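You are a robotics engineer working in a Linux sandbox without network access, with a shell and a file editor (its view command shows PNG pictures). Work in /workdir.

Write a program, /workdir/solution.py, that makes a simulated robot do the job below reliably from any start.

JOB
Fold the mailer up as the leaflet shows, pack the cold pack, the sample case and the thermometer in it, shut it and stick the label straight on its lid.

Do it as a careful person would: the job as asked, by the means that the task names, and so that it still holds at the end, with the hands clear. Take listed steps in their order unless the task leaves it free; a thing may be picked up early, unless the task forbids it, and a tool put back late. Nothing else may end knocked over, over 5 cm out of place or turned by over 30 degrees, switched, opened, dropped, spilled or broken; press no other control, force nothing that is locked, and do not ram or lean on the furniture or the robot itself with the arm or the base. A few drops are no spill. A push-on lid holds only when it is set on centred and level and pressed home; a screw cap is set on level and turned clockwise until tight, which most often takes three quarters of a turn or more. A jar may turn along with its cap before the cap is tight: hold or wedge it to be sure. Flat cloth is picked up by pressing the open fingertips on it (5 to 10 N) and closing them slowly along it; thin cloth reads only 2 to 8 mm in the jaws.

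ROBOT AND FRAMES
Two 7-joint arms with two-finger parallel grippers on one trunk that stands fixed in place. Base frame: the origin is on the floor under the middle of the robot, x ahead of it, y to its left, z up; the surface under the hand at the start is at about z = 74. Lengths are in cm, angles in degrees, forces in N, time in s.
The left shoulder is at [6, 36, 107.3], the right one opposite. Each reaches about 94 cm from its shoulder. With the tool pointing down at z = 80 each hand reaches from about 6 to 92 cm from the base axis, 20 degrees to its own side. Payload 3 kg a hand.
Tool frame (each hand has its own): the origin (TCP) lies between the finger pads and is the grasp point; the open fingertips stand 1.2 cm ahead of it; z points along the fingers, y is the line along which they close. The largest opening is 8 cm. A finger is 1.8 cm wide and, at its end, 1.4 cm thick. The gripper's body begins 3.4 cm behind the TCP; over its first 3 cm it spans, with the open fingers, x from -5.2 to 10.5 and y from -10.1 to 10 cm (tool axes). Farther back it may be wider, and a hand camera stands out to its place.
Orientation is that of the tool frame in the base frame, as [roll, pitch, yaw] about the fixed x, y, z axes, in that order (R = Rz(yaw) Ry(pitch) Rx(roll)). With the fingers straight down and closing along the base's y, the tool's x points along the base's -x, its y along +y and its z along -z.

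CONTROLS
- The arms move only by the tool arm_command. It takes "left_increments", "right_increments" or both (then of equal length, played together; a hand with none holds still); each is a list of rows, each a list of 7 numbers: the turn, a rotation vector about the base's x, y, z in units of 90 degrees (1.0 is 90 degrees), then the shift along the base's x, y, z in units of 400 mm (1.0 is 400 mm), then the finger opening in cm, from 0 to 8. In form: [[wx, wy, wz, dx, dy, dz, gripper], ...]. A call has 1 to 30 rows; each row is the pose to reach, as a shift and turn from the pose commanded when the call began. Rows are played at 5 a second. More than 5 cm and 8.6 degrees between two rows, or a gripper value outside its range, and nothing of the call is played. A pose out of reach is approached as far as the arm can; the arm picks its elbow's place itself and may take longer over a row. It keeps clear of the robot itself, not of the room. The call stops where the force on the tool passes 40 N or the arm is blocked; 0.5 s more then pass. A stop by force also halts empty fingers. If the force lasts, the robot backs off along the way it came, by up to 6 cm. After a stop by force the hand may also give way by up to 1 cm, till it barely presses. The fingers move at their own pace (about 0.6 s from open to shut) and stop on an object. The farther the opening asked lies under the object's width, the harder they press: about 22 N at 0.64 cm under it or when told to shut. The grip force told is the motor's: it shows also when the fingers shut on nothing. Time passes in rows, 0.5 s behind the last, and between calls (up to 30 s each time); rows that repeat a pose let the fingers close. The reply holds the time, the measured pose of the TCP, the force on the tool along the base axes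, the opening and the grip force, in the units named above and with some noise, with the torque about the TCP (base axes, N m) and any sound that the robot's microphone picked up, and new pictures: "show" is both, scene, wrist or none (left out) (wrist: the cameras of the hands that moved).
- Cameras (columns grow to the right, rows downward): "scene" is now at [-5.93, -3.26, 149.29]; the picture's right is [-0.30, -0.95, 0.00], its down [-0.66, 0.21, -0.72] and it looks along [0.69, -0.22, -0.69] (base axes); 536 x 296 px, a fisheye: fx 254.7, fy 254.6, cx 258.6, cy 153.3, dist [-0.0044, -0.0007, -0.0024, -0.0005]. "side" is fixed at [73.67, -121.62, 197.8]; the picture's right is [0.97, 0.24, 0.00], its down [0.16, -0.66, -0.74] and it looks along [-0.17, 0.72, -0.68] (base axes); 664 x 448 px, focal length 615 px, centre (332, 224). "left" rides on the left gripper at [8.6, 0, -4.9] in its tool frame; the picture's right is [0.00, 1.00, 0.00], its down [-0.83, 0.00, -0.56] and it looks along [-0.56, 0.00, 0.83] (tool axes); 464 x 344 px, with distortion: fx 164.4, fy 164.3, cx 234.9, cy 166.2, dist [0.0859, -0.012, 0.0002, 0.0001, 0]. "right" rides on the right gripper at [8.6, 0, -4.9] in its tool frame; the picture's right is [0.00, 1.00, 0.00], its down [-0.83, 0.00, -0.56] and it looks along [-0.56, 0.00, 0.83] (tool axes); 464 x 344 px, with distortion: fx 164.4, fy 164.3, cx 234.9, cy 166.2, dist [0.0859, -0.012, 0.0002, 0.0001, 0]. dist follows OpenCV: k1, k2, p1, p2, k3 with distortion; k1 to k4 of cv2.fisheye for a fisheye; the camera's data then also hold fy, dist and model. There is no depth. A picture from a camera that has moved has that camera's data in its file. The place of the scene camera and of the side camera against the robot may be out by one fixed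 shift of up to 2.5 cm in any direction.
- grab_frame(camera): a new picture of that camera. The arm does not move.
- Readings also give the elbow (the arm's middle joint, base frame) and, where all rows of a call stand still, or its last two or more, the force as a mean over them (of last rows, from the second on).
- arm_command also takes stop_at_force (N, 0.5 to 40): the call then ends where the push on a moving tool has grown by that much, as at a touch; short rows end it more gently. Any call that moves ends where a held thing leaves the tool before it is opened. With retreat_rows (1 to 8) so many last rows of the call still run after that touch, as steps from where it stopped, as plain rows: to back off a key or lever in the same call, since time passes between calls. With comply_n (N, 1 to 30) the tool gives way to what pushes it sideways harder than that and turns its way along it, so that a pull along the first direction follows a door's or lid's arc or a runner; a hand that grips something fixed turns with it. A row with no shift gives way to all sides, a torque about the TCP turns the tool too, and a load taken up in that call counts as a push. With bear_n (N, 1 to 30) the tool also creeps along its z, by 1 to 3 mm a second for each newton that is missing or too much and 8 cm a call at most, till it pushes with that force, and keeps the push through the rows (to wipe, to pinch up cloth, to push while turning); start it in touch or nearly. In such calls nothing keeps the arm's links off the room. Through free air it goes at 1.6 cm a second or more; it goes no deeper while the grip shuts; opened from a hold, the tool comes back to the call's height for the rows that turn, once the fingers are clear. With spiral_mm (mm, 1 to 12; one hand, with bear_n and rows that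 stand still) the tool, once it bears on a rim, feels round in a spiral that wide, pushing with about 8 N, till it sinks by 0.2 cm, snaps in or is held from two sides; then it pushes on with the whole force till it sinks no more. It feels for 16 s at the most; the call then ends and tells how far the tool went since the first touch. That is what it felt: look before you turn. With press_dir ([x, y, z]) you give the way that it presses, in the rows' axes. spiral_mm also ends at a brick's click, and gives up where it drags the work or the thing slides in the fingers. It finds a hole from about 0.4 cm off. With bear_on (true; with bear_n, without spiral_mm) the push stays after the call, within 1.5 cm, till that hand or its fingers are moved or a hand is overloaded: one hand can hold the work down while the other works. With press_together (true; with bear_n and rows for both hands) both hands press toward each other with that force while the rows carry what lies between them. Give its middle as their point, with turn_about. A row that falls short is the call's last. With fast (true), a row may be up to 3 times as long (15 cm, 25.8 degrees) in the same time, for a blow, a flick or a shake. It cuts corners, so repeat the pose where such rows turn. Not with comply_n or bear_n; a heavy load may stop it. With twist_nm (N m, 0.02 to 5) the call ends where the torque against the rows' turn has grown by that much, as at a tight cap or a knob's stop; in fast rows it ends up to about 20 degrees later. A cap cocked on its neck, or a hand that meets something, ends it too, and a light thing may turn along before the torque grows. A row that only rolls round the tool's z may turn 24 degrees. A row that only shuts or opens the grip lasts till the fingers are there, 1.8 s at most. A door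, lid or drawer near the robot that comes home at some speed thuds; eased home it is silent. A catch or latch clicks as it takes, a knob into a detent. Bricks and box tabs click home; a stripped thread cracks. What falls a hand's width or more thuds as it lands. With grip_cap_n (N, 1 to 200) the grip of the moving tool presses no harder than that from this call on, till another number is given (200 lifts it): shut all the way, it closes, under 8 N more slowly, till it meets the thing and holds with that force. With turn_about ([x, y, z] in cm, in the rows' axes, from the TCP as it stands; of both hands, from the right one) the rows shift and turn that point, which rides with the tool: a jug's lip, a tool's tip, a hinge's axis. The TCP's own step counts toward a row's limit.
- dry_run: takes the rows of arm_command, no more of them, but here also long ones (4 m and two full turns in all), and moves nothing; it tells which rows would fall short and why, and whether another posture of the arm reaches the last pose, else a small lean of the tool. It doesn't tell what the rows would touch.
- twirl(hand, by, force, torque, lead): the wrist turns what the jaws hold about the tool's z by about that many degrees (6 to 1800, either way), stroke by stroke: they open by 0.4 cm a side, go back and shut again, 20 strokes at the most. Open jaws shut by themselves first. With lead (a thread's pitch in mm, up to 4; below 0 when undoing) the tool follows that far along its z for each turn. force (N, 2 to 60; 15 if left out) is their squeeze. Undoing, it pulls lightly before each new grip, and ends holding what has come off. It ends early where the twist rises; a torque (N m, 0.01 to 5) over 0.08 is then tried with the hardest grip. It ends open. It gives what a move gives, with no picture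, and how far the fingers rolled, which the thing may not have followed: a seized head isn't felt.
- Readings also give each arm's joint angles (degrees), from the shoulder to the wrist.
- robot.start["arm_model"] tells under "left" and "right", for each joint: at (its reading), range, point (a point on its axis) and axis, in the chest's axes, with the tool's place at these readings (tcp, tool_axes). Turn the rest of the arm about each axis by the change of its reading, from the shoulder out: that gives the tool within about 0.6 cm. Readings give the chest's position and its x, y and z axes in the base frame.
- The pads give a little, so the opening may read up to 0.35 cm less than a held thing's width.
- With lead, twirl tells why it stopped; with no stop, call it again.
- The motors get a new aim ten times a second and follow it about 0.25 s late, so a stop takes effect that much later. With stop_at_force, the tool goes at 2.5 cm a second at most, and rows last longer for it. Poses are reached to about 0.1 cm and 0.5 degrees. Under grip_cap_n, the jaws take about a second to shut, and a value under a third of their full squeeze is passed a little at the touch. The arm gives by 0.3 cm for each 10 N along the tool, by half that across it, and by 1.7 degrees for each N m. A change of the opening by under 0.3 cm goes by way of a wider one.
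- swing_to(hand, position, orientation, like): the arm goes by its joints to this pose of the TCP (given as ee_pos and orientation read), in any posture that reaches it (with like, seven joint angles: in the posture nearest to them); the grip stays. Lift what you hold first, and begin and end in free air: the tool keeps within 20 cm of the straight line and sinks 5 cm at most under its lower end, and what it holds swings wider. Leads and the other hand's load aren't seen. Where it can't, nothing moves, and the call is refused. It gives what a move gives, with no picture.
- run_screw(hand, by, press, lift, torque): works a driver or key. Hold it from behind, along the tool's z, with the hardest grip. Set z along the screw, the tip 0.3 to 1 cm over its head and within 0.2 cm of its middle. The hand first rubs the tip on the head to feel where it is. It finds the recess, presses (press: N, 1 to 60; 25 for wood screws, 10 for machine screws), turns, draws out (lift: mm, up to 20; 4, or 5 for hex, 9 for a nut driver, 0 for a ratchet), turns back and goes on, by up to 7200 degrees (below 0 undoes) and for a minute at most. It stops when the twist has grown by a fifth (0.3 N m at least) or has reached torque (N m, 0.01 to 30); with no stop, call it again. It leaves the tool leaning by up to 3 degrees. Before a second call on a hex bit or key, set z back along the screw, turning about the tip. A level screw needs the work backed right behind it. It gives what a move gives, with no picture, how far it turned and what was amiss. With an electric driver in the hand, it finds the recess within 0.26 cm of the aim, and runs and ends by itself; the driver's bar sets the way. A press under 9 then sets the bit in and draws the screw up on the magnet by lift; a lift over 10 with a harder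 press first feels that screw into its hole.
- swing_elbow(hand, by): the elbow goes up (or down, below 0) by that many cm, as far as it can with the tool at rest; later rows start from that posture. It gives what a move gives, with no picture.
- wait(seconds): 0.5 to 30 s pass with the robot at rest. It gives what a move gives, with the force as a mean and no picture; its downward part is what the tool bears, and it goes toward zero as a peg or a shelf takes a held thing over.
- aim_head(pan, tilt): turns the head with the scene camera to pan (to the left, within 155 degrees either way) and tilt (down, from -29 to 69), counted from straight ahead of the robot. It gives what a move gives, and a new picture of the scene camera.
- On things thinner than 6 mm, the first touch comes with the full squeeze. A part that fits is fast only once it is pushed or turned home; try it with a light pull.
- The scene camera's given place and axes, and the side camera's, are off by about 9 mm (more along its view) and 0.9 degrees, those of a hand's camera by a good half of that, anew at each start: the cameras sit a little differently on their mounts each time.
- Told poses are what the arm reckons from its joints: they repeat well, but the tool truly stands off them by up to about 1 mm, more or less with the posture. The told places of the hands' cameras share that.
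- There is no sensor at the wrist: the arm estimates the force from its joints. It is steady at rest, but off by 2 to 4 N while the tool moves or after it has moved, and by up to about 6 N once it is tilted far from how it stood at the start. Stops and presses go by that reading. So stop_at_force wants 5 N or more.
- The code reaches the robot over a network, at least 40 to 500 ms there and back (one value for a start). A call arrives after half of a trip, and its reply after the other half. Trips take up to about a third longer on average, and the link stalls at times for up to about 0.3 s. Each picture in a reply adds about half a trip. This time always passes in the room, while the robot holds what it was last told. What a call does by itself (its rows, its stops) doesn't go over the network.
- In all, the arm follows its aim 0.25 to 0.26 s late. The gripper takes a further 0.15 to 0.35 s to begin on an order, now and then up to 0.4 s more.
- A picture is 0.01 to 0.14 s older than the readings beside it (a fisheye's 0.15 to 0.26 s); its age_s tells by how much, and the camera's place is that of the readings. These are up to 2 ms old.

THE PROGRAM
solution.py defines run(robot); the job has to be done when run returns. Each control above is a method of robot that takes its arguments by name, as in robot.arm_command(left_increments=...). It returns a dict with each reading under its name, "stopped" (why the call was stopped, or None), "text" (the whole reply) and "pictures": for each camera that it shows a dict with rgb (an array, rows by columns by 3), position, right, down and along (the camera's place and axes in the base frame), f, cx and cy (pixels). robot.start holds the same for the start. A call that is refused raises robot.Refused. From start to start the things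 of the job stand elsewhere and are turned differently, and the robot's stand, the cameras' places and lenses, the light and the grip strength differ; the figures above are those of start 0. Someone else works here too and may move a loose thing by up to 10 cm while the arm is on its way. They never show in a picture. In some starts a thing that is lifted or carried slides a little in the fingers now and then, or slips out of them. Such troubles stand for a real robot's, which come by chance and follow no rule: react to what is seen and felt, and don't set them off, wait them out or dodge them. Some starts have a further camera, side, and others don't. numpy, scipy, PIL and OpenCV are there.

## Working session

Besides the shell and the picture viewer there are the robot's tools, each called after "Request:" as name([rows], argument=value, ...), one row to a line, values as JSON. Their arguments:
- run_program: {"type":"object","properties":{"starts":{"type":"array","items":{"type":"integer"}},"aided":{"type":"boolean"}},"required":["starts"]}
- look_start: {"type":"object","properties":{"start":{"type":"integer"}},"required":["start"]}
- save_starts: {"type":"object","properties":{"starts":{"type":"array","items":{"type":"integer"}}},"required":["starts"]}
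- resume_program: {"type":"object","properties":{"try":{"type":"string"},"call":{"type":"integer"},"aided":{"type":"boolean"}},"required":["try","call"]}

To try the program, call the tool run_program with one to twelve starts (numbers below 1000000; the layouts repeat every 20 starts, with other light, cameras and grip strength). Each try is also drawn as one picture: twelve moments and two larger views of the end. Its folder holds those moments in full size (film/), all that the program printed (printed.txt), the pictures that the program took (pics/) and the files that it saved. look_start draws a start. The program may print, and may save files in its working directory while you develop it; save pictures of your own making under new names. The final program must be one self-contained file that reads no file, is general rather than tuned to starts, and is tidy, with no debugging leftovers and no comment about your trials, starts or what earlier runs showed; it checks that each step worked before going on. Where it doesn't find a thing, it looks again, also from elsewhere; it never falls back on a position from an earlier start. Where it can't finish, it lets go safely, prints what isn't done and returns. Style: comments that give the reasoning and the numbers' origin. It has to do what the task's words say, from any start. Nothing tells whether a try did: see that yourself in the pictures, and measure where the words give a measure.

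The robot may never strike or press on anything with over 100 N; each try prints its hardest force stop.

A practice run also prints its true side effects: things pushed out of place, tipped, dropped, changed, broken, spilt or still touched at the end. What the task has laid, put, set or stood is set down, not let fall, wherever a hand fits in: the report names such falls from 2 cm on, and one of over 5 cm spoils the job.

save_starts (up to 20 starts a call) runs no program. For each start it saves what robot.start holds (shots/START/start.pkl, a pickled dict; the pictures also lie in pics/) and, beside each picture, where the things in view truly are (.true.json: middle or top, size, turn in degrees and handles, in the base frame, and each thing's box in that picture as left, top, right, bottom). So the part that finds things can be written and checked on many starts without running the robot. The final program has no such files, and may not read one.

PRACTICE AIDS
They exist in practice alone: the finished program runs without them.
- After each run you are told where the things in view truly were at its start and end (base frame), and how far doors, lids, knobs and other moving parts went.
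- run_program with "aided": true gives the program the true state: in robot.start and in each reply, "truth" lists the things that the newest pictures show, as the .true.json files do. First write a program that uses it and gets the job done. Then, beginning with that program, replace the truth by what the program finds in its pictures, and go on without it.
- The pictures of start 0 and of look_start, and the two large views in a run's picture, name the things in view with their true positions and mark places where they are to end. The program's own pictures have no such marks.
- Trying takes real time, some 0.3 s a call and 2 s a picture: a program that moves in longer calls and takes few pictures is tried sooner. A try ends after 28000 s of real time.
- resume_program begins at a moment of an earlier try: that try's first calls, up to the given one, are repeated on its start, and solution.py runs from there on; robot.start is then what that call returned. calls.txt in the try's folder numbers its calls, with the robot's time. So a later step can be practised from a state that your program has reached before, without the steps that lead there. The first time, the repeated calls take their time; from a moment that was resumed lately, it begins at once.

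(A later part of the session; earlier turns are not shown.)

```bash
cd /workdir && ls && wc -l src/*.py && cat src/p6_fold.py
```

```text
dev
pics
runs
shots
solution.py
solution_091.py
src
src_080
src_081
src_086
src_091
src_095
start0
     1 src/am.py
   103 src/dbg.py
   116 src/p0_geo.py
    86 src/p1_model.py
   197 src/p2_vision.py
   370 src/p3_rig.py
   272 src/p4_scene.py
   124 src/p5_poses.py
   396 src/p6_fold.py
   413 src/p7_pack.py
    77 src/p8_run.py
    10 src/x.py
    35 src/x1.py
    19 src/x2.py
  2219 total


# ------------------------------------------------------------------------------------- folding
# Measured on the card: a crease bent to some angle springs back to 0.58 * (angle - 14), so each
# panel is bent well past where it has to stay. The mailer weighs 2 N and a crease takes about
# 5 N, so one hand always holds the mailer while the other one folds.

FRONT_PEAK = 122   # bent farther, the pinching hand's body would meet the floor


class Folder(Scene):
    """Turns the flat blank into an open box."""

    def __init__(self, rig):
        super().__init__(rig)
        self.holder = None   # the hand that pinches the mailer
        self.held_at = None  # u of that pinch on the front wall

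    def watch(self, hand, *unsure):
        """Looks at the mailer from above that hand's side; if that is no good, from elsewhere."""
        s, held = SIGN[hand], self.box
        for azimuth, pitch, distance in ((115, -15, 36), (100, -5, 42), (140, -5, 42)):
            view = self.rig.look_at(hand, self.box.point([0, 2, 4]) - 3 * s * Y, -s * azimuth, pitch, distance)
            if self.see_box(view, *unsure):
                break
        else:
            raise Failed('the mailer is not clearly in sight')
        if self.holder:   # a pinch places it more exactly than a picture does
            if apart(held, self.box) > 1.2:
                raise Failed('the mailer has slipped in the fingers')
            self.box = held

    def check(self, hand, **least):
        """Makes sure that creases have kept at least these angles."""
        least = {name.replace('_', ' '): angle for name, angle in least.items()}
        self.watch(hand, *least)
        for name, angle in least.items():
            if self.folds[name] < angle:
                raise Failed(f'the {name} panel stands at {self.folds[name]:.0f} degrees only')

    def approach(self, hand, hover):
        """Brings a hand to hover(box); the other camera checks that the mailer is still there."""
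        self.watch(OTHER[hand])
        for _ in range(3):
            box = self.box
            self.rig.travel(hand, hover(box))
            self.watch(OTHER[hand])
            if apart(box, self.box) < 1.5:
                return self.box
        raise Failed('the mailer does not lie still')

    def pinch(self, hand, pose, thickness):
        """Shuts the jaws on a wall; the other hand lets go only once the opening proves the hold."""
        self.rig.grip(hand, 0)
        self.rig.move(hand, pose, step=0.3)
        if abs(self.rig.opening(hand) - thickness) > 0.15:
            raise Failed(f'the fingers hold {self.rig.opening(hand)} cm, not the wall')
        self.let_go()
        self.holder = hand

    def take_front(self, hand, u):
        """Pinches the front wall, taking over from the other hand if that one holds it."""
        if self.holder == hand:
            if self.held_at == u:
                return
            self.let_go()
        rig = self.rig

        def at(*args):
            return front_pose(self.box, u, *args)
        rig.swing(hand, at(82 if self.folds['back'] > 30 else 95, 0, 16))
        if not self.holder:
            self.approach(hand, lambda box: front_pose(box, u, 80, 8, 10))
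        if abs(u) < 5:   # in the wall's middle, this hand is near the one that has watched it
            rig.home(OTHER[hand])
        rest = self.folds['front']
        angle = rest if self.holder else np.clip(rest + 5, 68, 90)
        slant = 2.7 * sind(angle - rest)   # 2.7 cm of the wall lie aslant in the jaws
        astride = Pose(at(rest).tip - slant / 2 * self.box.R[:, 1], at(angle).R, 4 + slant)
        rig.move(hand, astride._replace(tip=astride.tip - 5 * astride.R[:, 2]), astride)
        rig.grip(hand, max(slant, 1))
        if rest < 58 and self.folds['back'] < 30:
            # A wall that leans so far is caught too high up. It is creased till it rests at about
            # the jaws' own slope, and then they slide down it.
            rig.move(hand, at(angle, 0, 4.2), step=0.3, rest=2)
            rig.move(hand, *[at(a, 0, 4.2) for a in (85, 105, FRONT_PEAK, 105, 85, angle)], turn=4)
            rig.grip(hand, 0.9)
            rig.move(hand, at(angle, 0.9, 3.4), step=0.2)
        self.pinch(hand, at(angle), CARD)
        self.held_at, self.folds['front'] = u, angle

    def let_go(self):
        if self.holder:
            hand, self.holder = self.holder, None
            springs_back = not self.locked and self.folds['back'] < 80   # nothing holds the front wall up
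            self.rig.grip(hand, 7 if springs_back else 4)   # a finger that it leant on would lift the mailer
            self.rig.draw_back(hand, 6)
            self.rig.rise(hand, 16)
            if springs_back:
                self.folds['front'] = 62

    def tilt_front(self, angle):
        self.rig.move(self.holder, front_pose(self.box, self.held_at, angle, 0, 3.5), turn=4)
        self.folds['front'] = angle

    def carry(self, places):
        """Slides the pinched mailer along some places, with the pinched end just off the table."""
        if not places:
            return
        grasp = self.rig.aim[self.holder]
        tip, R = self.box.local(grasp.tip), self.box.R.T @ grasp.R
        frames = [self.box] + [Frame(*place) for place in places]
        self.rig.home(OTHER[self.holder])
        self.box = frames[-1]
        self.rig.move(self.holder, *[frame.pose(tip + 0.45 * Z, R) for frame in frames], step=0.8, turn=2.5)
        self.rig.move(self.holder, self.box.pose(tip, R), step=0.1)

    def hold_for(self, hand, step, from_middle=7):
        """Has a hand hold the mailer by its front wall where there is room for a step."""
        self.take_front(hand, SIGN[hand] * from_middle)
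        places = self.way(self.box.place(), step)
        if places:   # an upright hand has the wider range
            self.tilt_front(max(82, self.folds['front']))
            self.carry(places)
        self.watch(OTHER[hand])

    def drag_blank(self):
        """Draws the flat blank along under a fingertip till there is room before its front wall."""
        for _ in range(6):
            if self.crowding(self.box.place(), ROOM['front wall']) < 1:
                return
            R = axes(180, -90, 15)
            box = self.approach('right', lambda box: Pose(box.point([0, 5, 5]), R, 0))
            stroke = 2 * (self.roomy(box.place(), ROOM['front wall'], 12) - box.place())   # half is slip
            stroke *= min(1, 8 / (np.linalg.norm(stroke) + 0.01))
            self.rig.press('right', Pose(box.point([0, 5, 1.1]) - stroke / 4, R, 0), 3)
            self.rig.shift('right', stroke, step=0.3)
            self.rig.rise('right', 12)
            self.box = Frame(*box.place() + stroke / 2)
            self.watch('left')
        raise Failed('there is no room before the front wall')

    def lift_front_wall(self):
        """The back of a finger, just clear of the table, pushes on the wall's edge and rubs it up."""
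        rig = self.rig
        if self.folds['front'] > 28:
            return self.check('left', front=28)
        self.drag_blank()
        lifter = 'left' if self.box.R[1, 1] < -0.7 else 'right'
        side = 'right' if self.box.R[1, 0] * SIGN[lifter] < 0 else 'left'   # its camera points outward
        s, R = SIGN[side], rot(X, -3) @ mirrored(side, 0)   # the finger's pushing edge is its lowest
        rig.swing(lifter, self.box.pose([8 * s, -13, 16], R))
        box = self.approach(lifter, lambda box: box.pose([2.4 * s, -14, 6], R))

        def finger(v, z):   # as it rises, it leans away from the other hand
            return box.pose([2.4 * s, v - FINGER, z], rot(Y, s * np.interp(z, [1, 5], [0, 6])) @ R)

        def stroke(first, last, z, push):
            """Rubs the wall up from one angle to another; tells whether the finger met it at all."""
            rig.trim(lifter, finger(-13.2, z))
            free = rig.force(lifter)
            for v in np.arange(-12.5, -10.6, 0.15):
                rig.move(lifter, finger(v, z), step=0.1)
                felt = (free - rig.force(lifter)) @ box.R[:, 1]
                if felt > push:
                    break
            if felt > 3.5:
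                # The mailer creeps 1.5 mm under the first push, and the finger has to keep up.
                arc = [finger(v + 6.15 * (cosd(first) - cosd(a)) + 0.15 * ramp(a, 0, 12) * (first == 0),
                              z + 6.1 * (sind(a) - sind(first))) for a in np.linspace(first, last, 12)]
                rig.move(lifter, *arc[1:], step=0.3)
                rig.move(lifter, *arc[-2:1:-2])
            rig.move(lifter, finger(-13.4, z + 0.5))
            return felt > 3.5
        # The edge is 3 mm high, so the table's height is felt: beside the wall, or else on the floor.
        on_table = finger(-13.2, 0).tip[0] > self.edge + 1
        if not on_table:
            rig.move(lifter, finger(-3.2, 6))
        rig.move(lifter, finger(-13.2, 0.6) if on_table else finger(-3.2, 0.9))
        ground = rig.touch(lifter, 1.2)
        if ground is None:
            raise Failed('the fingers did not meet the table')
        if not on_table:
            rig.move(lifter, finger(-3.2, 4), finger(-13.2, 4))
        rig.move(lifter, finger(-13.2, ground + 0.3))
        leaning = rot(X, -13) @ mirrored(side, 180, 180, 28)
        rig.swing(OTHER[lifter], box.pose([-12 * s, 3, 16], leaning))
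        rig.press(OTHER[lifter], box.pose([-2.6 * s, 1.5, low_corner(leaning) + 0.7], leaning), 20)
        # At first the finger has only the edge's 3 mm to hold on to. A short stroke leaves the
        # wall at 12 degrees, so that the finger reaches under the edge for the long one.
        for _ in range(6):
            stroke(0, 40, ground + 0.02 - CARD * (not on_table), 8.5)
            if stroke(12, 88, 0.65, 6):
                break
        rig.rise(lifter, 10)
        rig.rise(OTHER[lifter], 14)
        self.folds['front'] = 40
        rig.home(OTHER[lifter])
        self.check(OTHER[lifter], front=28)
        rig.home(lifter)

    def fold_back_wall(self):
        """With the lid held down, the floor is swung up and over by its front wall, and back."""
        rig = self.rig
        askew = facing(self.box.yaw) - WORK_PLACE[2]
        if abs(askew) > 40:   # the hand that the wall faces turns it, as far as its wrist allows
            hand = 'left' if askew < 0 else 'right'
            self.take_front(hand, -2 * SIGN[hand])
            self.tilt_front(85)
            self.carry([p for p in self.way(self.box.place(), 'back wall') if abs(p[2] - WORK_PLACE[2]) > 31])
            self.let_go()
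            rig.home(hand)
        self.hold_for('right', 'back wall', 0.5)
        box, leaning = self.box, rot(X, -10) @ axes(180, 180, 25)

        def stand(*angles):
            return [front_pose(box.hinged(HALF_DEPTH, -a, CARD / 2), self.held_at,
                               np.interp(a, [0, 30, 100, 137], [82, 60, -18, -22])) for a in np.linspace(*angles)]
        rig.press('left', box.pose([-6.5, 18.5, low_corner(leaning) + 0.7], leaning), 11)
        rig.move('right', *stand(0, 102, 21))   # past upright, the floor's foot no longer slides away
        rig.move('left', box.pose([-7.5, 19.5, 4], leaning), box.pose([-28, 21, 15], axes(180, 180, 10)))
        rig.move('right', *stand(102, 138, 8))
        rig.move('right', *stand(138, 0, 26))
        rig.move('left', box.pose([-26, 0, 20], axes(180, 180, 10)))
        self.folds.update(back=60, front=82)
        self.check('left', back=48)
        self.carry(self.way(self.box.place(), 'left flap'))
        for angle in (100, FRONT_PEAK, 100, 75):   # the front wall was bent back on the way: crease it again
            self.tilt_front(angle)

    def fold_ears(self, hand, peaks, upright=False):
        """Bends both ears of one side in; 130 degrees leave them at 68, and 170 at 88."""
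        self.tilt_front(90 if upright else 75)
        caught = False
        for wall, peak_angle in zip(('front', 'back'), peaks):
            name, slope = f'{hand} {wall} ear', 88 if upright else min(self.folds[wall], 75)

            def at(*args):
                return ear_pose(self.box, hand, wall, slope, *args)
            if upright:
                way_in = [at(55, 0.5, 6, 9), at(55, 0.5, 4, 4), at(55, 0.5)]
            elif wall == 'back':   # from the side, under the leaning lid
                way_in = [at(0, 1, 7, 11), at(0, 1.3, 5, 5), at(0, 1.3, 2.5, 0.6), at(0, 1.3, 0, 0.4)]
            else:
                way_in = [at(0, 1, 0, 11), at(0, 1)]
            end = 75 if upright else 60
            push = [at(angle) for angle in np.linspace(55 * upright, peak_angle, 18)]
            way_out = [*map(at, np.linspace(peak_angle - 10, end, 7)), at(end, 0, 3, 2), at(end, 0, 7, 8)]
            self.rig.move(hand, *way_in)
            free = self.rig.force(hand)
            self.rig.move(hand, *push, step=1)
            caught |= np.linalg.norm((self.rig.force(hand) - free)[:2]) > 7   # an ear takes 2 N
            self.rig.move(hand, *way_out)
            self.folds[name] = 0.58 * (peak_angle - 14)
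        self.rig.travel(hand, self.box.pose([24 * SIGN[hand], -2, 18], mirrored(hand, -40), 8))
        if caught:
            raise Failed('the hand has caught on the card')
        self.check(hand, **{f'{hand}_{wall}_ear': self.folds[name] - 12 for wall in ('front', 'back')})

    def scoop_flap(self, hand, front):
        """The holder tips the mailer back, a finger gets under the side flap and creases it up."""
        rig, box, holder = self.rig, self.box, self.holder

        def tipped(*angles):
            return [front_pose(box.hinged(HALF_DEPTH, -a), self.held_at, front, 0, 3.6 if a else 3.5)
                    for a in angles]

        def at(*args, **kwargs):
            return scoop_pose(box, hand, *args, **kwargs)
        self.tilt_front(front)
        rig.move(hand, at(0, 0, 2.6, 14))
        rig.move(holder, *tipped(7, 14, 21))
        rig.move(hand, at(0, 0, 2.6, 6, -3.8), at(0, 0, 1, 3.3, -3.8), at(0, 0, -0.1, 3.3, -3.8), step=1.5)
        rig.together({holder: tipped(14, 7, 0), hand: [at(13, 17, v=-4.2), at(13, 20), at(13, 24)]}, step=0.7)
        rig.move(hand, *[at(*slopes, overlap=2.2) for slopes in
                         ((25, 45), (40, 65), (55, 85), (72, 108), (86, 125))], step=1)
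        rig.move(hand, at(60, 90), at(45, 60), at(35, 40), at(35, 40, 3), at(35, 40, 3, 7))
        self.folds.update({f'{hand} outer': 35, f'{hand} top': 5})
        self.check(hand, **{f'{hand}_outer': 24})

    def roll_flap(self, hand, state):
        """Rolls the inner wall over the ears and works it down till its tabs click home."""
        rig, both_tabs = self.rig, self.rig.clicks + 2

        def roll(stages, **pace):
            rig.move(hand, *[roll_pose(self.box, hand, *stage) for stage in stages], **pace)
        stages = ROLL[state]
        roll(stages[:2])
        roll(stages[2:], step=0.6, turn=3)
        if not self.holder:   # pushed past upright, the end walls would get under the side's top
            rig.shift(OTHER[hand], 0.45 * Z, step=0.15)
        try:
            roll([stage for stage in ROLL_DOWN if stage[1] > stages[-1][1]], step=0.6, turn=3)
            self.seat_tabs(hand, both_tabs)
        finally:
            rig.squeeze(hand, FULL_GRIP, 3)
            if rig.clicks < both_tabs:   # a loose flap wedges itself in the jaws: lead it back out
                self.folds.update({f'{hand} outer': 70, f'{hand} top': 55, f'{hand} inner': 85})
                roll(ROLL_DOWN[:1:-1] + ROLL['sprung'][::-1], step=1, turn=4)
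        if rig.clicks < both_tabs:
            raise Failed(f'the tabs of the {hand} wall have not clicked')
        self.locked.update({f'{hand} outer': 90, f'{hand} top': 81, f'{hand} inner': 99, 'back': 86,
                            'front': 86, f'{hand} front ear': 90, f'{hand} back ear': 90})
        self.folds.update(self.locked)
        rig.touch(hand, 3, 28)   # the tabs click as they enter their slots: the hand's body seats them fully
        rig.rise(hand, 12)
        self.watch(hand)

    def flap_state(self, hand):
        """A side flap is just raised or, after a roll that failed, has sprung back or is stuck on the ears."""
        if self.folds[hand + ' top'] > 30:
            self.watch(hand, hand + ' outer', hand + ' inner', 'back', 'front')
        if self.folds[hand + ' top'] + self.folds[hand + ' inner'] < 58:
            return 'raised'
        return 'sprung' if self.folds[hand + ' outer'] < 72 else 'stuck'

    def seat_tabs(self, hand, clicks):
        """Pinches both walls of a side together and presses on their top, till so many clicks."""
        rig, box, s = self.rig, self.box, SIGN[hand]

        def rock(most, z):   # leaning outward, the jaws lift the tabs over the floor
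            for lean in (most / 2, most, most / 2, 0):
                if rig.clicks < clicks:
                    rig.move(hand, box.pose([(10.45 - rig.opening(hand) / 2) * s, 0, z + 0.1],
                                            mirrored(hand, -90, 0, lean)), turn=1, rest=1)

        def lower(height, grip=0, step=0.1):
            if rig.clicks < clicks:
                with suppress(Failed):   # a knock is no reason to let the wall spring open
                    rig.move(hand, box.pose([9.97 * s, 0, height], axes(-90), grip), step=step)
        z = box.local(rig.pose(hand).tip)[2]
        rig.move(hand, box.pose([9.3 * s, 0, z], axes(-90), 2.3), rest=3)
        if not self.holder:   # the ears are caught now
            rig.draw_back(OTHER[hand], 12)
        rig.move(hand, box.pose([9.5 * s, 0, z], axes(-90)), rest=3)
        rock(8, z)
        for lean, squeeze in ((8, 6), (12, 4), (12, 9), (15, 6), (15, 4)):
            if rig.clicks >= clicks:
                return
            rig.squeeze(hand, FULL_GRIP, 1.3)
            lower(2.35, 1.3, 0.2)   # the hand's body meets the wall's top at 2.2
            for _ in range(2):
                if rig.grip(hand, 0) > 0.935:   # with the tabs over their slots, it reads 0.9
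                    rock(lean, 2.35)
            lower(1.9)
            rig.squeeze(hand, squeeze)   # squeezed much harder, the inner wall can't slide down the ears
            for height in (1.6, 1.35, 1.1, 0.85):
                if rig.force(hand)[2] < 27:
                    lower(height)
            lower(2.35, 0, 0.3)

    def fold_left_ears(self):
        self.hold_for('right', 'left flap')
        self.fold_ears('left', (170, 170))

    def raise_left_flap(self):
        self.hold_for('right', 'left flap')
        self.scoop_flap('left', 80)

    def stand_walls_up(self):
        """The left flap only goes over the ears with both walls upright: the right hand keeps them so."""
        self.hold_for('left', 'right ears')
        self.fold_ears('right', (139, 130))   # part of the way in, where it can push on both corners
        self.hold_for('left', 'left roll')
        self.tilt_front(90)
        rig, box, slope = self.rig, self.box, self.folds['back']
        rig.move('right', *[both_ears_pose(box, 'right', slope, up) for up in (9, 0.8)], rest=2)
        rig.move('right', *[both_ears_pose(box, 'right', a, -0.1) for a in (slope, 70, 78, 84, 89)], step=0.25)
        rig.move('right', both_ears_pose(box, 'right', 90, -0.5), step=0.1)
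        self.folds['back'] = 90
        self.let_go()
        self.check('left', back=80, front=78, left_outer=28)

    def fold_right_ears(self):
        self.hold_for('left', 'right flap')
        self.fold_ears('right', (171, 171), upright=True)

    def raise_right_flap(self):
        self.hold_for('left', 'right flap')
        self.scoop_flap('right', 90)

    def lock_side(self, hand):
        """The left side is locked first. It then keeps the end walls upright for the right one."""
        if hand + ' inner' in self.locked:
            return
        state = self.flap_state(hand)
        if hand == 'right':
            self.hold_for('left', 'right flap')
            self.tilt_front(88)
        elif state != 'stuck':
            self.stand_walls_up()
        self.roll_flap(hand, state)

    def set_box_straight(self):
        self.hold_for('left', 'box')
        self.let_go()
```

```bash
cd /workdir && cat src/p8_run.py && cat src/p3_rig.py
```

```text
# ------------------------------------------------------------------------------------- the job

TRIES = 5   # for each step: a slip or a thing that someone has moved costs one, and may come again


class Job(Labeller):
    """Runs the steps, and clears the hands after one that failed."""

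    def attempt(self, name, step, *args):
        """Tells whether a step got done. Each step looks before it begins, so it can be repeated."""
        for _ in range(TRIES):
            try:
                step(*args)
                return True
            except (Failed, self.rig.robot.Refused) as why:
                print(f'A try to {name} failed: {why}.')
                self.back_off()
        return False

    def back_off(self):
        """Takes both hands off whatever they touch and parks them, as far as that can be done."""
        rig = self.rig
        with suppress(Failed, rig.robot.Refused):
            self.put_back()
        # The upper hand is in the lower one's way, and the mailer is held till the other hand is out.
        for hand in sorted(HANDS, key=lambda hand: (hand == self.holder, -rig.pose(hand).tip[2])):
            with suppress(Failed, rig.robot.Refused):
                rig.sync(hand)
                if hand == self.holder:
                    self.let_go()
                elif rig.aim[hand].tip[2] < TABLE_Z + 22:
                    if rig.opening(hand) > 0.15:   # thinner than card, it is the label or nothing
                        rig.grip(hand, min(8, rig.opening(hand) + 3))
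                    rig.draw_back(hand, 7)
                rig.rise(hand, 22)
                rig.home(hand)

    def give_up(self):
        if self.holds_label():   # it only comes off the finger by being stuck down
            with suppress(Failed, self.rig.robot.Refused):
                self.stick_label()
            self.back_off()


def steps(job):
    """The leaflet's order: end walls, ears, side walls, contents, wings and tuck, lid, label."""
    return [('find the things', job.survey),
            ('make room for the blank', job.make_way),
            ('fold the front wall', job.lift_front_wall),
            ('fold the back wall', job.fold_back_wall),
            ('fold the left ears', job.fold_left_ears),
            ('raise the left flap', job.raise_left_flap),
            ('lock the left side', job.lock_side, 'left'),
            ('fold the right ears', job.fold_right_ears),
            ('raise the right flap', job.raise_right_flap),
            ('lock the right side', job.lock_side, 'right'),
            ('set the box straight', job.set_box_straight),
            *[(f'pack the {name}', job.pack, name) for name in ITEMS],
            ('fold the right wing', job.fold_wing, 'right'),
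            ('fold the tuck', job.fold_tuck),
            ('fold the left wing', job.fold_wing, 'left'),
            ('shut the lid', job.shut_lid),
            ('lay the label on', job.lay_label),
            ('press the label on', job.press_label),
            ('take the hands away', job.back_off)]


def run(robot):
    job = Job(Rig(robot))
    todo = steps(job)
    while todo and job.attempt(*todo[0]):
        del todo[0]
    if todo:
        job.give_up()
        print('Not done: ' + ', '.join(name for name, *_ in todo) + '.')

# ---------------------------------------------------------------------------------------- arms

FULL_GRIP = 200      # this cap on the grip's force lifts it
EASY, HARD = 5, 80   # marks on the scale of Arm.strain
NECK = (-6, 0)       # where the robot's head stands, between the elbows
WRIST = (25, 19, 13)   # how far behind the fingertips the middles of the wrist's three parts lie
LOST_LOAD = 'left the tool'   # a harmless stop: card that turns between the fingers causes it too


def cut_up(ways, step=4.0, turn=8.0):
    """Cuts the hands' ways into rows of at most `step` cm and `turn` degrees, kept in time."""
    count = max(map(len, ways.values()))
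    ways = {hand: way + way[-1:] * (count - len(way)) for hand, way in ways.items()}
    rows = []
    for i in range(count - 1):
        legs = {h: (way[i], way[i + 1], turn_between(way[i].R, way[i + 1].R)) for h, way in ways.items()}
        parts = int(np.ceil(max(max(np.linalg.norm(b.tip - a.tip) / step, np.linalg.norm(w) / turn, 1)
                                for a, b, w in legs.values())))
        for k in np.arange(1, parts + 1) / parts:
            rows.append({h: Pose(a.tip + k * (b.tip - a.tip),
                                 Rotation.from_rotvec(k * w, degrees=True).as_matrix() @ a.R, b.grip)
                         for h, (a, b, w) in legs.items()})
    return rows


class Arm:
    """One arm's kinematics, to foresee where the robot is going to put its joints and its elbow."""

    def __init__(self, hand, start):
        self.hand, self.model = hand, start['arm_model'][hand]
        self.chest = np.array(start['chest position'])
        self.shoulder = self.chest + self.model['point'][0]
        self.low, self.high = np.transpose(self.model['range'])

    def forward(self, joints):
        """The fingertips' place, the tool axes, a point on each joint, and the Jacobian."""
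        model, R, shift, points, pivots = self.model, np.eye(3), self.chest, [], []
        for point, axis, angle in zip(np.array(model['point']), model['axis'], joints - model['at']):
            points.append(R @ point + shift)
            pivots.append(R @ axis)
            R = R @ rot(axis, angle)
            shift = points[-1] - R @ point
        R, tcp = R @ np.transpose(model['tool_axes']), R @ model['tcp'] + shift
        tip = tcp + TIP * R[:, 2]
        return tip, R, np.array(points), np.c_[np.radians(np.cross(pivots, tip - points)), pivots].T

    def line(self, joints):
        """The middles of balls, 11 cm wide, that fill the shoulder (2), elbow, forearm (5) and wrist."""
        tip, R, points, jacobian = self.forward(joints)
        pivots = SIGN[self.hand] * jacobian[3:].T   # the left arm is the right one's mirror image
        forearm = np.array([(-32, 0), (-24, 1), (-16, 5), (-8, 7), (0, 7.5), (0, 0)]) @ pivots[4:6]
        return np.vstack([points[0] + np.outer([-6, 6], pivots[1]), points[3], points[4] + forearm,
                          tip - np.outer(WRIST, R[:, 2])])

    def solve(self, joints, pose):
        """Joint angles for a pose, or None. Like the robot, it changes them as little as it can."""
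        for _ in range(40):
            tip, R, _, jacobian = self.forward(joints)
            error = np.r_[pose.tip - tip, turn_between(R, pose.R)]
            if abs(error).max() < 0.05:
                return joints
            change = np.linalg.pinv(jacobian) @ error
            joints = joints + change / max(1, abs(change).max() / 15)
        return None

    def elbow_way(self, joints, sign, count):
        """A chain of postures, 10 degrees apart, that leave the hand where it is."""
        pose, way = Pose(*self.forward(joints)[:2], 0), None
        for _ in range(count):
            free = np.linalg.svd(self.forward(joints)[3])[2][-1]
            way = free * (sign if way is None else np.sign(free @ way))
            joints = self.solve(joints + 10 * way, pose)
            if joints is None:
                return
            yield joints

    def postures(self, pose):
        """Joint angles for a pose, all round the elbow's circle; some are past the joints' ends."""
        middle = (self.low + self.high) / 2
        for forearm, wrist in ((0, 55), (150, -10)):   # close to the shoulder, the wrist has to flip over
            first = self.solve(np.array([20, 10, 0, 125, forearm, wrist, -45.]), pose)
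            if first is not None:
                for joints in (first, *self.elbow_way(first, 1, 25), *self.elbow_way(first, -1, 25)):
                    yield wrap(joints - middle) + middle

    def strain(self, joints, other):
        """How awkward a posture is, beside the other arm's line. From HARD on it is not to be had."""
        line, play = self.line(joints), np.minimum(joints - self.low, self.high - joints)
        # Each margin is 0 at its limit and 1 where it begins to matter. The room's wall stands
        # 17.5 cm beside the left shoulder, and an elbow bulges by 11.
        margins = np.r_[(play - 1) / 6, (abs(self.shoulder[1]) + 6.5 - abs(line[2, 1])) / 5,
                        np.hypot(*line[2, :2] - NECK) / 12 - 1, (cdist(line, other).min() - 11) / 4,
                        (cdist(line[:2], line[4:]).min() - 12) / 4]
        twist = (joints[2] / 25) ** 2 + (joints[4] / 30) ** 2   # of the upper arm and of the forearm
        return HARD * np.sum(np.maximum(0, 1 - margins) ** 2) + twist

    def relief(self, joints, other, worth):
        """The postures that lead to a nearby easier one, if that takes off enough strain."""
        strain = self.strain(joints, other)
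        options = [(strain - worth, [])]
        for sign in (1, -1) if strain > worth else ():
            chain = []
            for posture in self.elbow_way(joints, sign, 12):
                chain, there = chain + [posture], self.strain(posture, other)
                if there > strain + 3:
                    break
                options.append((there + 0.4 * len(chain), chain))
        return min(options, key=lambda option: option[0])[1]

    def follow(self, joints, pose, other):
        """The posture for a next pose (or None), and whether the robot would find it by itself.

        Near a singular posture its joints race, and may end up with the wrist flipped over.
        """
        own_choice = self.solve(joints, pose)
        if own_choice is None or abs(own_choice - joints).max() < 25:
            return own_choice, True
        return min([own_choice, *self.postures(pose)],
                   key=lambda near: np.linalg.norm(near - joints) + self.strain(near, other)), False

    def forecast(self, joints, poses, other):
        """The worst strain on a way, with the elbow swung as the need arises."""
        worst = 0
        for pose in poses:
            before, (joints, _) = joints, self.follow(joints, pose, other)
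            if joints is None or abs(joints - before).max() > 60 or worst > 2 * HARD:
                return np.inf
            joints = [joints, *self.relief(joints, other, EASY)][-1]
            worst = max(worst, self.strain(joints, other))
        return worst


class Rig:
    """Moves the hands to absolute poses; the robot itself only takes steps from its last aim."""

    def __init__(self, robot):
        self.robot = robot
        self.reading = robot.start
        self.arms = {hand: Arm(hand, robot.start) for hand in HANDS}
        self.mount = {hand: np.zeros(6) for hand in HANDS}   # each camera's error, once measured
        self.cast = {hand: np.zeros(3) for hand in HANDS}    # the table top's tints in each camera
        self.aim = {hand: self.pose(hand) for hand in HANDS}
        self.clicks = 0

    def pose(self, hand):
        R = Rotation.from_euler('xyz', self.reading[hand + '_orientation'], degrees=True).as_matrix()
        return Pose(self.reading[hand + '_ee_pos'] + TIP * R[:, 2], R, self.opening(hand))

    def opening(self, hand):
        return self.reading[hand + '_opening']

    def force(self, hand):
        return np.array(self.reading[hand + '_contact_force'])

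    def joints(self, hand):
        return np.array(self.reading[hand + '_joint angles'])

    def line(self, hand):
        return self.arms[hand].line(self.joints(hand))

    def shape(self):
        """Blocks round both hands and forearms, which hide things from the cameras."""
        blocks, ball = [], 7.5 * np.r_[np.eye(3), -np.eye(3)]
        for hand in HANDS:
            pose, line = self.pose(hand), self.line(hand)
            blocks += [pose.tip + block @ pose.R.T for block in hand_shape(pose.grip)]
            blocks += [np.r_[a + ball, b + ball] for a, b in zip(line[2:], line[3:-1])]
        return blocks

    def posture(self, hand, pose, *then):
        """The easiest joint angles for a pose and a way on from there (or None), and their strain."""
        arm, other = self.arms[hand], self.line(OTHER[hand])
        way = [row[hand] for row in cut_up({hand: [pose, *then]})]
        kinds = []
        for joints in sorted(arm.postures(pose), key=lambda joints: arm.strain(joints, other)):
            if len(kinds) < 1 + 3 * bool(then) and all(np.linalg.norm(joints - kind) > 80 for kind in kinds):
                kinds.append(joints)
        return min(((joints, arm.forecast(joints, [pose] + way, other) + k) for k, joints in enumerate(kinds)),
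                   key=lambda option: option[1], default=(None, np.inf))

    def sync(self, *hands):
        """Aims where the hands stand, as the robot does with both of them after any stop."""
        for hand in hands:
            self.aim[hand] = self.pose(hand)._replace(grip=self.aim[hand].grip)

    def play(self, rows, **options):
        """One call of the robot. Returns why it stopped, if it did."""
        for hand in rows[0]:
            start = self.aim[hand]
            options[hand + '_increments'] = [
                [*turn_between(start.R, p.R) / 90,
                 *(p.tip - start.tip - TIP * (p.R - start.R)[:, 2]) / 40, float(np.clip(p.grip, 0, 8))]
                for p in (row[hand] for row in rows)]
        self.reading = self.robot.arm_command(**options)
        self.aim.update(rows[-1])
        self.clicks += self.reading['text'].count('click')
        if self.reading['stopped']:
            self.sync(*HANDS)
        return self.reading['stopped']

    def easy_rows(self, rows, worth):
        """Swings the elbows, if the first row needs that; tells how many rows then go without it.

        Left to itself, a wrist that is pushed toward its shoulder swivels round like a castor,
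        into the other arm's way, and an elbow wanders out to the wall.
        """
        joints = {hand: self.joints(hand) for hand in HANDS}
        for count, row in enumerate(rows):
            for hand, arm in sorted(self.arms.items(), key=lambda entry: entry[0] not in row):
                other = self.arms[OTHER[hand]].line(joints[OTHER[hand]])
                before = joints[hand]
                if hand in row:
                    joints[hand], smooth = arm.follow(before, row[hand], other)
                    if joints[hand] is None or abs(joints[hand] - before).max() > 60:
                        raise Failed('a pose is out of reach')
                    if not smooth:
                        if count:
                            return count
                        self.go_by_joints(hand, row[hand], joints[hand])
                for joints[hand] in arm.relief(joints[hand], other, worth):
                    if count:
                        return count
                    self.go_by_joints(hand, self.aim[hand], joints[hand])
                if arm.strain(joints[hand], other) > max(1.5 * HARD, arm.strain(before, other) + 1):
                    raise Failed('the arm cannot go that way')
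        return len(rows)

    def together(self, ways, step=4.0, turn=8.0, rest=0):
        """Moves hands through lists of poses, then lets them rest for some rows."""
        rows = cut_up({hand: [self.aim[hand], *way] for hand, way in ways.items()}, step, turn)
        rows += rows[-1:] * rest
        aims, restarts = dict(self.aim), 0
        while rows:
            call = rows[:self.easy_rows(rows[:30], EASY if step > 0.7 else 4 * EASY)]   # fine work is left in peace
            stopped = self.play(call)
            # Card that slips under a resting hand reads as a knock. Go on, and give that hand its push back.
            harmless = stopped and (LOST_LOAD in stopped or 'force' in stopped and
                                    any(f'({hand} hand)' in stopped for hand in HANDS if hand not in ways))
            if harmless and restarts < 4:
                restarts += 1
                rows = [{**aims, **row} for row in rows[np.argmin([self.distance(row) for row in call]):]]
                continue
            if stopped:
                raise Failed('the arm stopped: ' + stopped)
            if 'out of reach' in self.reading['text']:
                short = self.distance(call[-1])
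                for hand in ways:
                    if f'{hand} hand out of reach' in self.reading['text']:
                        self.sync(hand)
                if short > 1:
                    raise Failed('a pose is out of reach')
            rows = rows[len(call):]

    def distance(self, row):
        """How far the hands are from a row; 5 degrees count as 1 cm."""
        return max(np.linalg.norm(p.tip - self.pose(h).tip)
                   + np.linalg.norm(turn_between(p.R, self.pose(h).R)) / 5 for h, p in row.items())

    def move(self, hand, *poses, **pace):
        self.together({hand: list(poses)}, **pace)

    def shift(self, hand, by, **pace):
        self.move(hand, self.aim[hand]._replace(tip=self.aim[hand].tip + by), **pace)

    def travel(self, hand, pose):
        """Goes through free air: straight if that is easy, or if there is no room to swing."""
        height = min(self.aim[hand].tip[2], pose.tip[2]) - TABLE_Z   # a swing may dip by up to 5 cm
        way = [row[hand] for row in cut_up({hand: [self.aim[hand], pose]})]
        strain = self.arms[hand].forecast(self.joints(hand), way, self.line(OTHER[hand]))
        if height > 8.5 and strain > (HARD / 3 if height > 11 else HARD):
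            self.swing(hand, pose)
        self.move(hand, pose)

    def rise(self, hand, height):
        """Goes up to a height over the table; from 12 cm on, the arm has room to change its posture."""
        for stop in (min(12, height), height):
            aim = self.aim[hand]
            if aim.tip[2] < TABLE_Z + stop - 0.1:
                self.travel(hand, aim._replace(tip=np.r_[aim.tip[:2], TABLE_Z + stop]))

    def draw_back(self, hand, by):
        self.shift(hand, -by * self.aim[hand].R[:, 2])

    def grip(self, hand, opening):
        self.move(hand, self.aim[hand]._replace(grip=opening), rest=3)
        return self.opening(hand)

    def squeeze(self, hand, force, opening=0):
        """Sets the grip's greatest force from now on, and works the fingers with it."""
        self.play([{hand: self.aim[hand]._replace(grip=opening)}] * 7, grip_cap_n=force)

    def touch(self, hand, depth, force=5, step=0.08):
        """Lowers the hand till it feels a force; returns the fingertips' height, or None."""
        down = raised(self.aim[hand], -depth)
        rows = cut_up({hand: [self.aim[hand], down]}, step)   # a stop comes 0.25 s late: a good step farther
        for i in range(0, len(rows), 30):
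            if self.play(rows[i:i + 30], stop_at_force=force):
                return self.pose(hand).tip[2] - TABLE_Z
        return None

    def trim(self, hand, pose):
        """Moves to a pose and takes out the millimetre by which the arm may miss it."""
        self.move(hand, pose, step=0.15)
        for _ in range(2):
            error = pose.tip - self.pose(hand).tip
            if abs(error[2]) > 0.025 or np.linalg.norm(error) > 0.07:
                self.shift(hand, error, step=0.15)

    def press(self, hand, pose, force, doubt=0):
        """Pushes with the fingertips on what lies about 0.4 cm under a pose, or up to `doubt` higher."""
        self.move(hand, raised(pose, 6), raised(pose, doubt))
        free = self.force(hand)
        if self.touch(hand, 1.5 + doubt) is None:
            raise Failed('the fingers met nothing')
        for share in (0.5, 0.9, 1):   # arm and card give 0.45 cm for 10 N; any side push is let out
            self.shift(hand, 0.045 * (self.force(hand) - free - share * force * Z), step=0.15)

    def swing(self, hand, pose, *then):
        """Goes through free air by the joints, into the easiest posture for what is to follow."""
        joints, strain = self.posture(hand, pose, *then)
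        if strain > 2 * HARD:
            raise Failed('a pose is out of reach')
        if not self.go_by_joints(hand, pose, joints):
            self.move(hand, pose._replace(grip=self.aim[hand].grip))

    def go_by_joints(self, hand, pose, joints):
        """Tells whether the robot has found a way into that posture."""
        try:
            self.reading = self.robot.swing_to(
                hand=hand, position=(pose.tip - TIP * pose.R[:, 2]).tolist(), like=joints.tolist(),
                orientation=Rotation.from_matrix(pose.R).as_euler('xyz', degrees=True).tolist())
        except self.robot.Refused:
            return False
        self.aim[hand], stopped = pose._replace(grip=self.aim[hand].grip), self.reading['stopped']
        if stopped:
            other = {OTHER[hand]: self.aim[OTHER[hand]]}
            self.sync(*HANDS)
            if LOST_LOAD not in stopped:
                raise Failed('the arm stopped: ' + stopped)
            self.play([other])
        return not stopped

    def home(self, hand):
        """Parks a hand on its own side, above the raised lid's height, with its elbow up."""
        aim, side = self.aim[hand], -SIGN[hand]
        outward = 8 + 22 * max(0, side * aim.R[1, 2])   # farther if its wrist leans toward the other arm
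        self.travel(hand, aim._replace(tip=BASE.point([50, side * min(side * aim.tip[1] + outward, 31), 28])))
        self.swing(hand, BASE.pose([47, 31 * side, 28], axes(180), aim.grip))

    def look(self, hand):
        self.reading = {**self.reading, **self.robot.grab_frame(camera=hand)}
        return View(self.reading['pictures'][hand], hand, self)

    def look_at(self, hand, target, azimuth, pitch, distance):
        """Takes a picture of a point. The camera looks straight down at a pitch of 34 degrees."""
        R = axes(azimuth, azimuth + 180, pitch)
        camera = target - distance * R @ CAMERA_ALONG
        tip = camera - R @ (CAMERA_AT - TIP * Z)
        # With the wrist under 38 cm from the shoulder, the elbow would swing back toward the wall.
        ahead, aside, _ = tip - 22 * R[:, 2] - self.arms[hand].shoulder
        tip[0] += max(0, np.sqrt(max(0, 38 ** 2 - aside ** 2)) - ahead)
        pose = Pose(tip, R, 8)   # open fingers hide least
        if np.linalg.norm(turn_between(self.aim[hand].R, R)) > 75 or abs(self.joints(hand)[2]) > 15:
            self.swing(hand, pose)
        if self.distance({hand: pose}) > 1:
            self.travel(hand, pose)
        if self.opening(hand) < 7.5:
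            self.grip(hand, 8)
        return self.look(hand)
```

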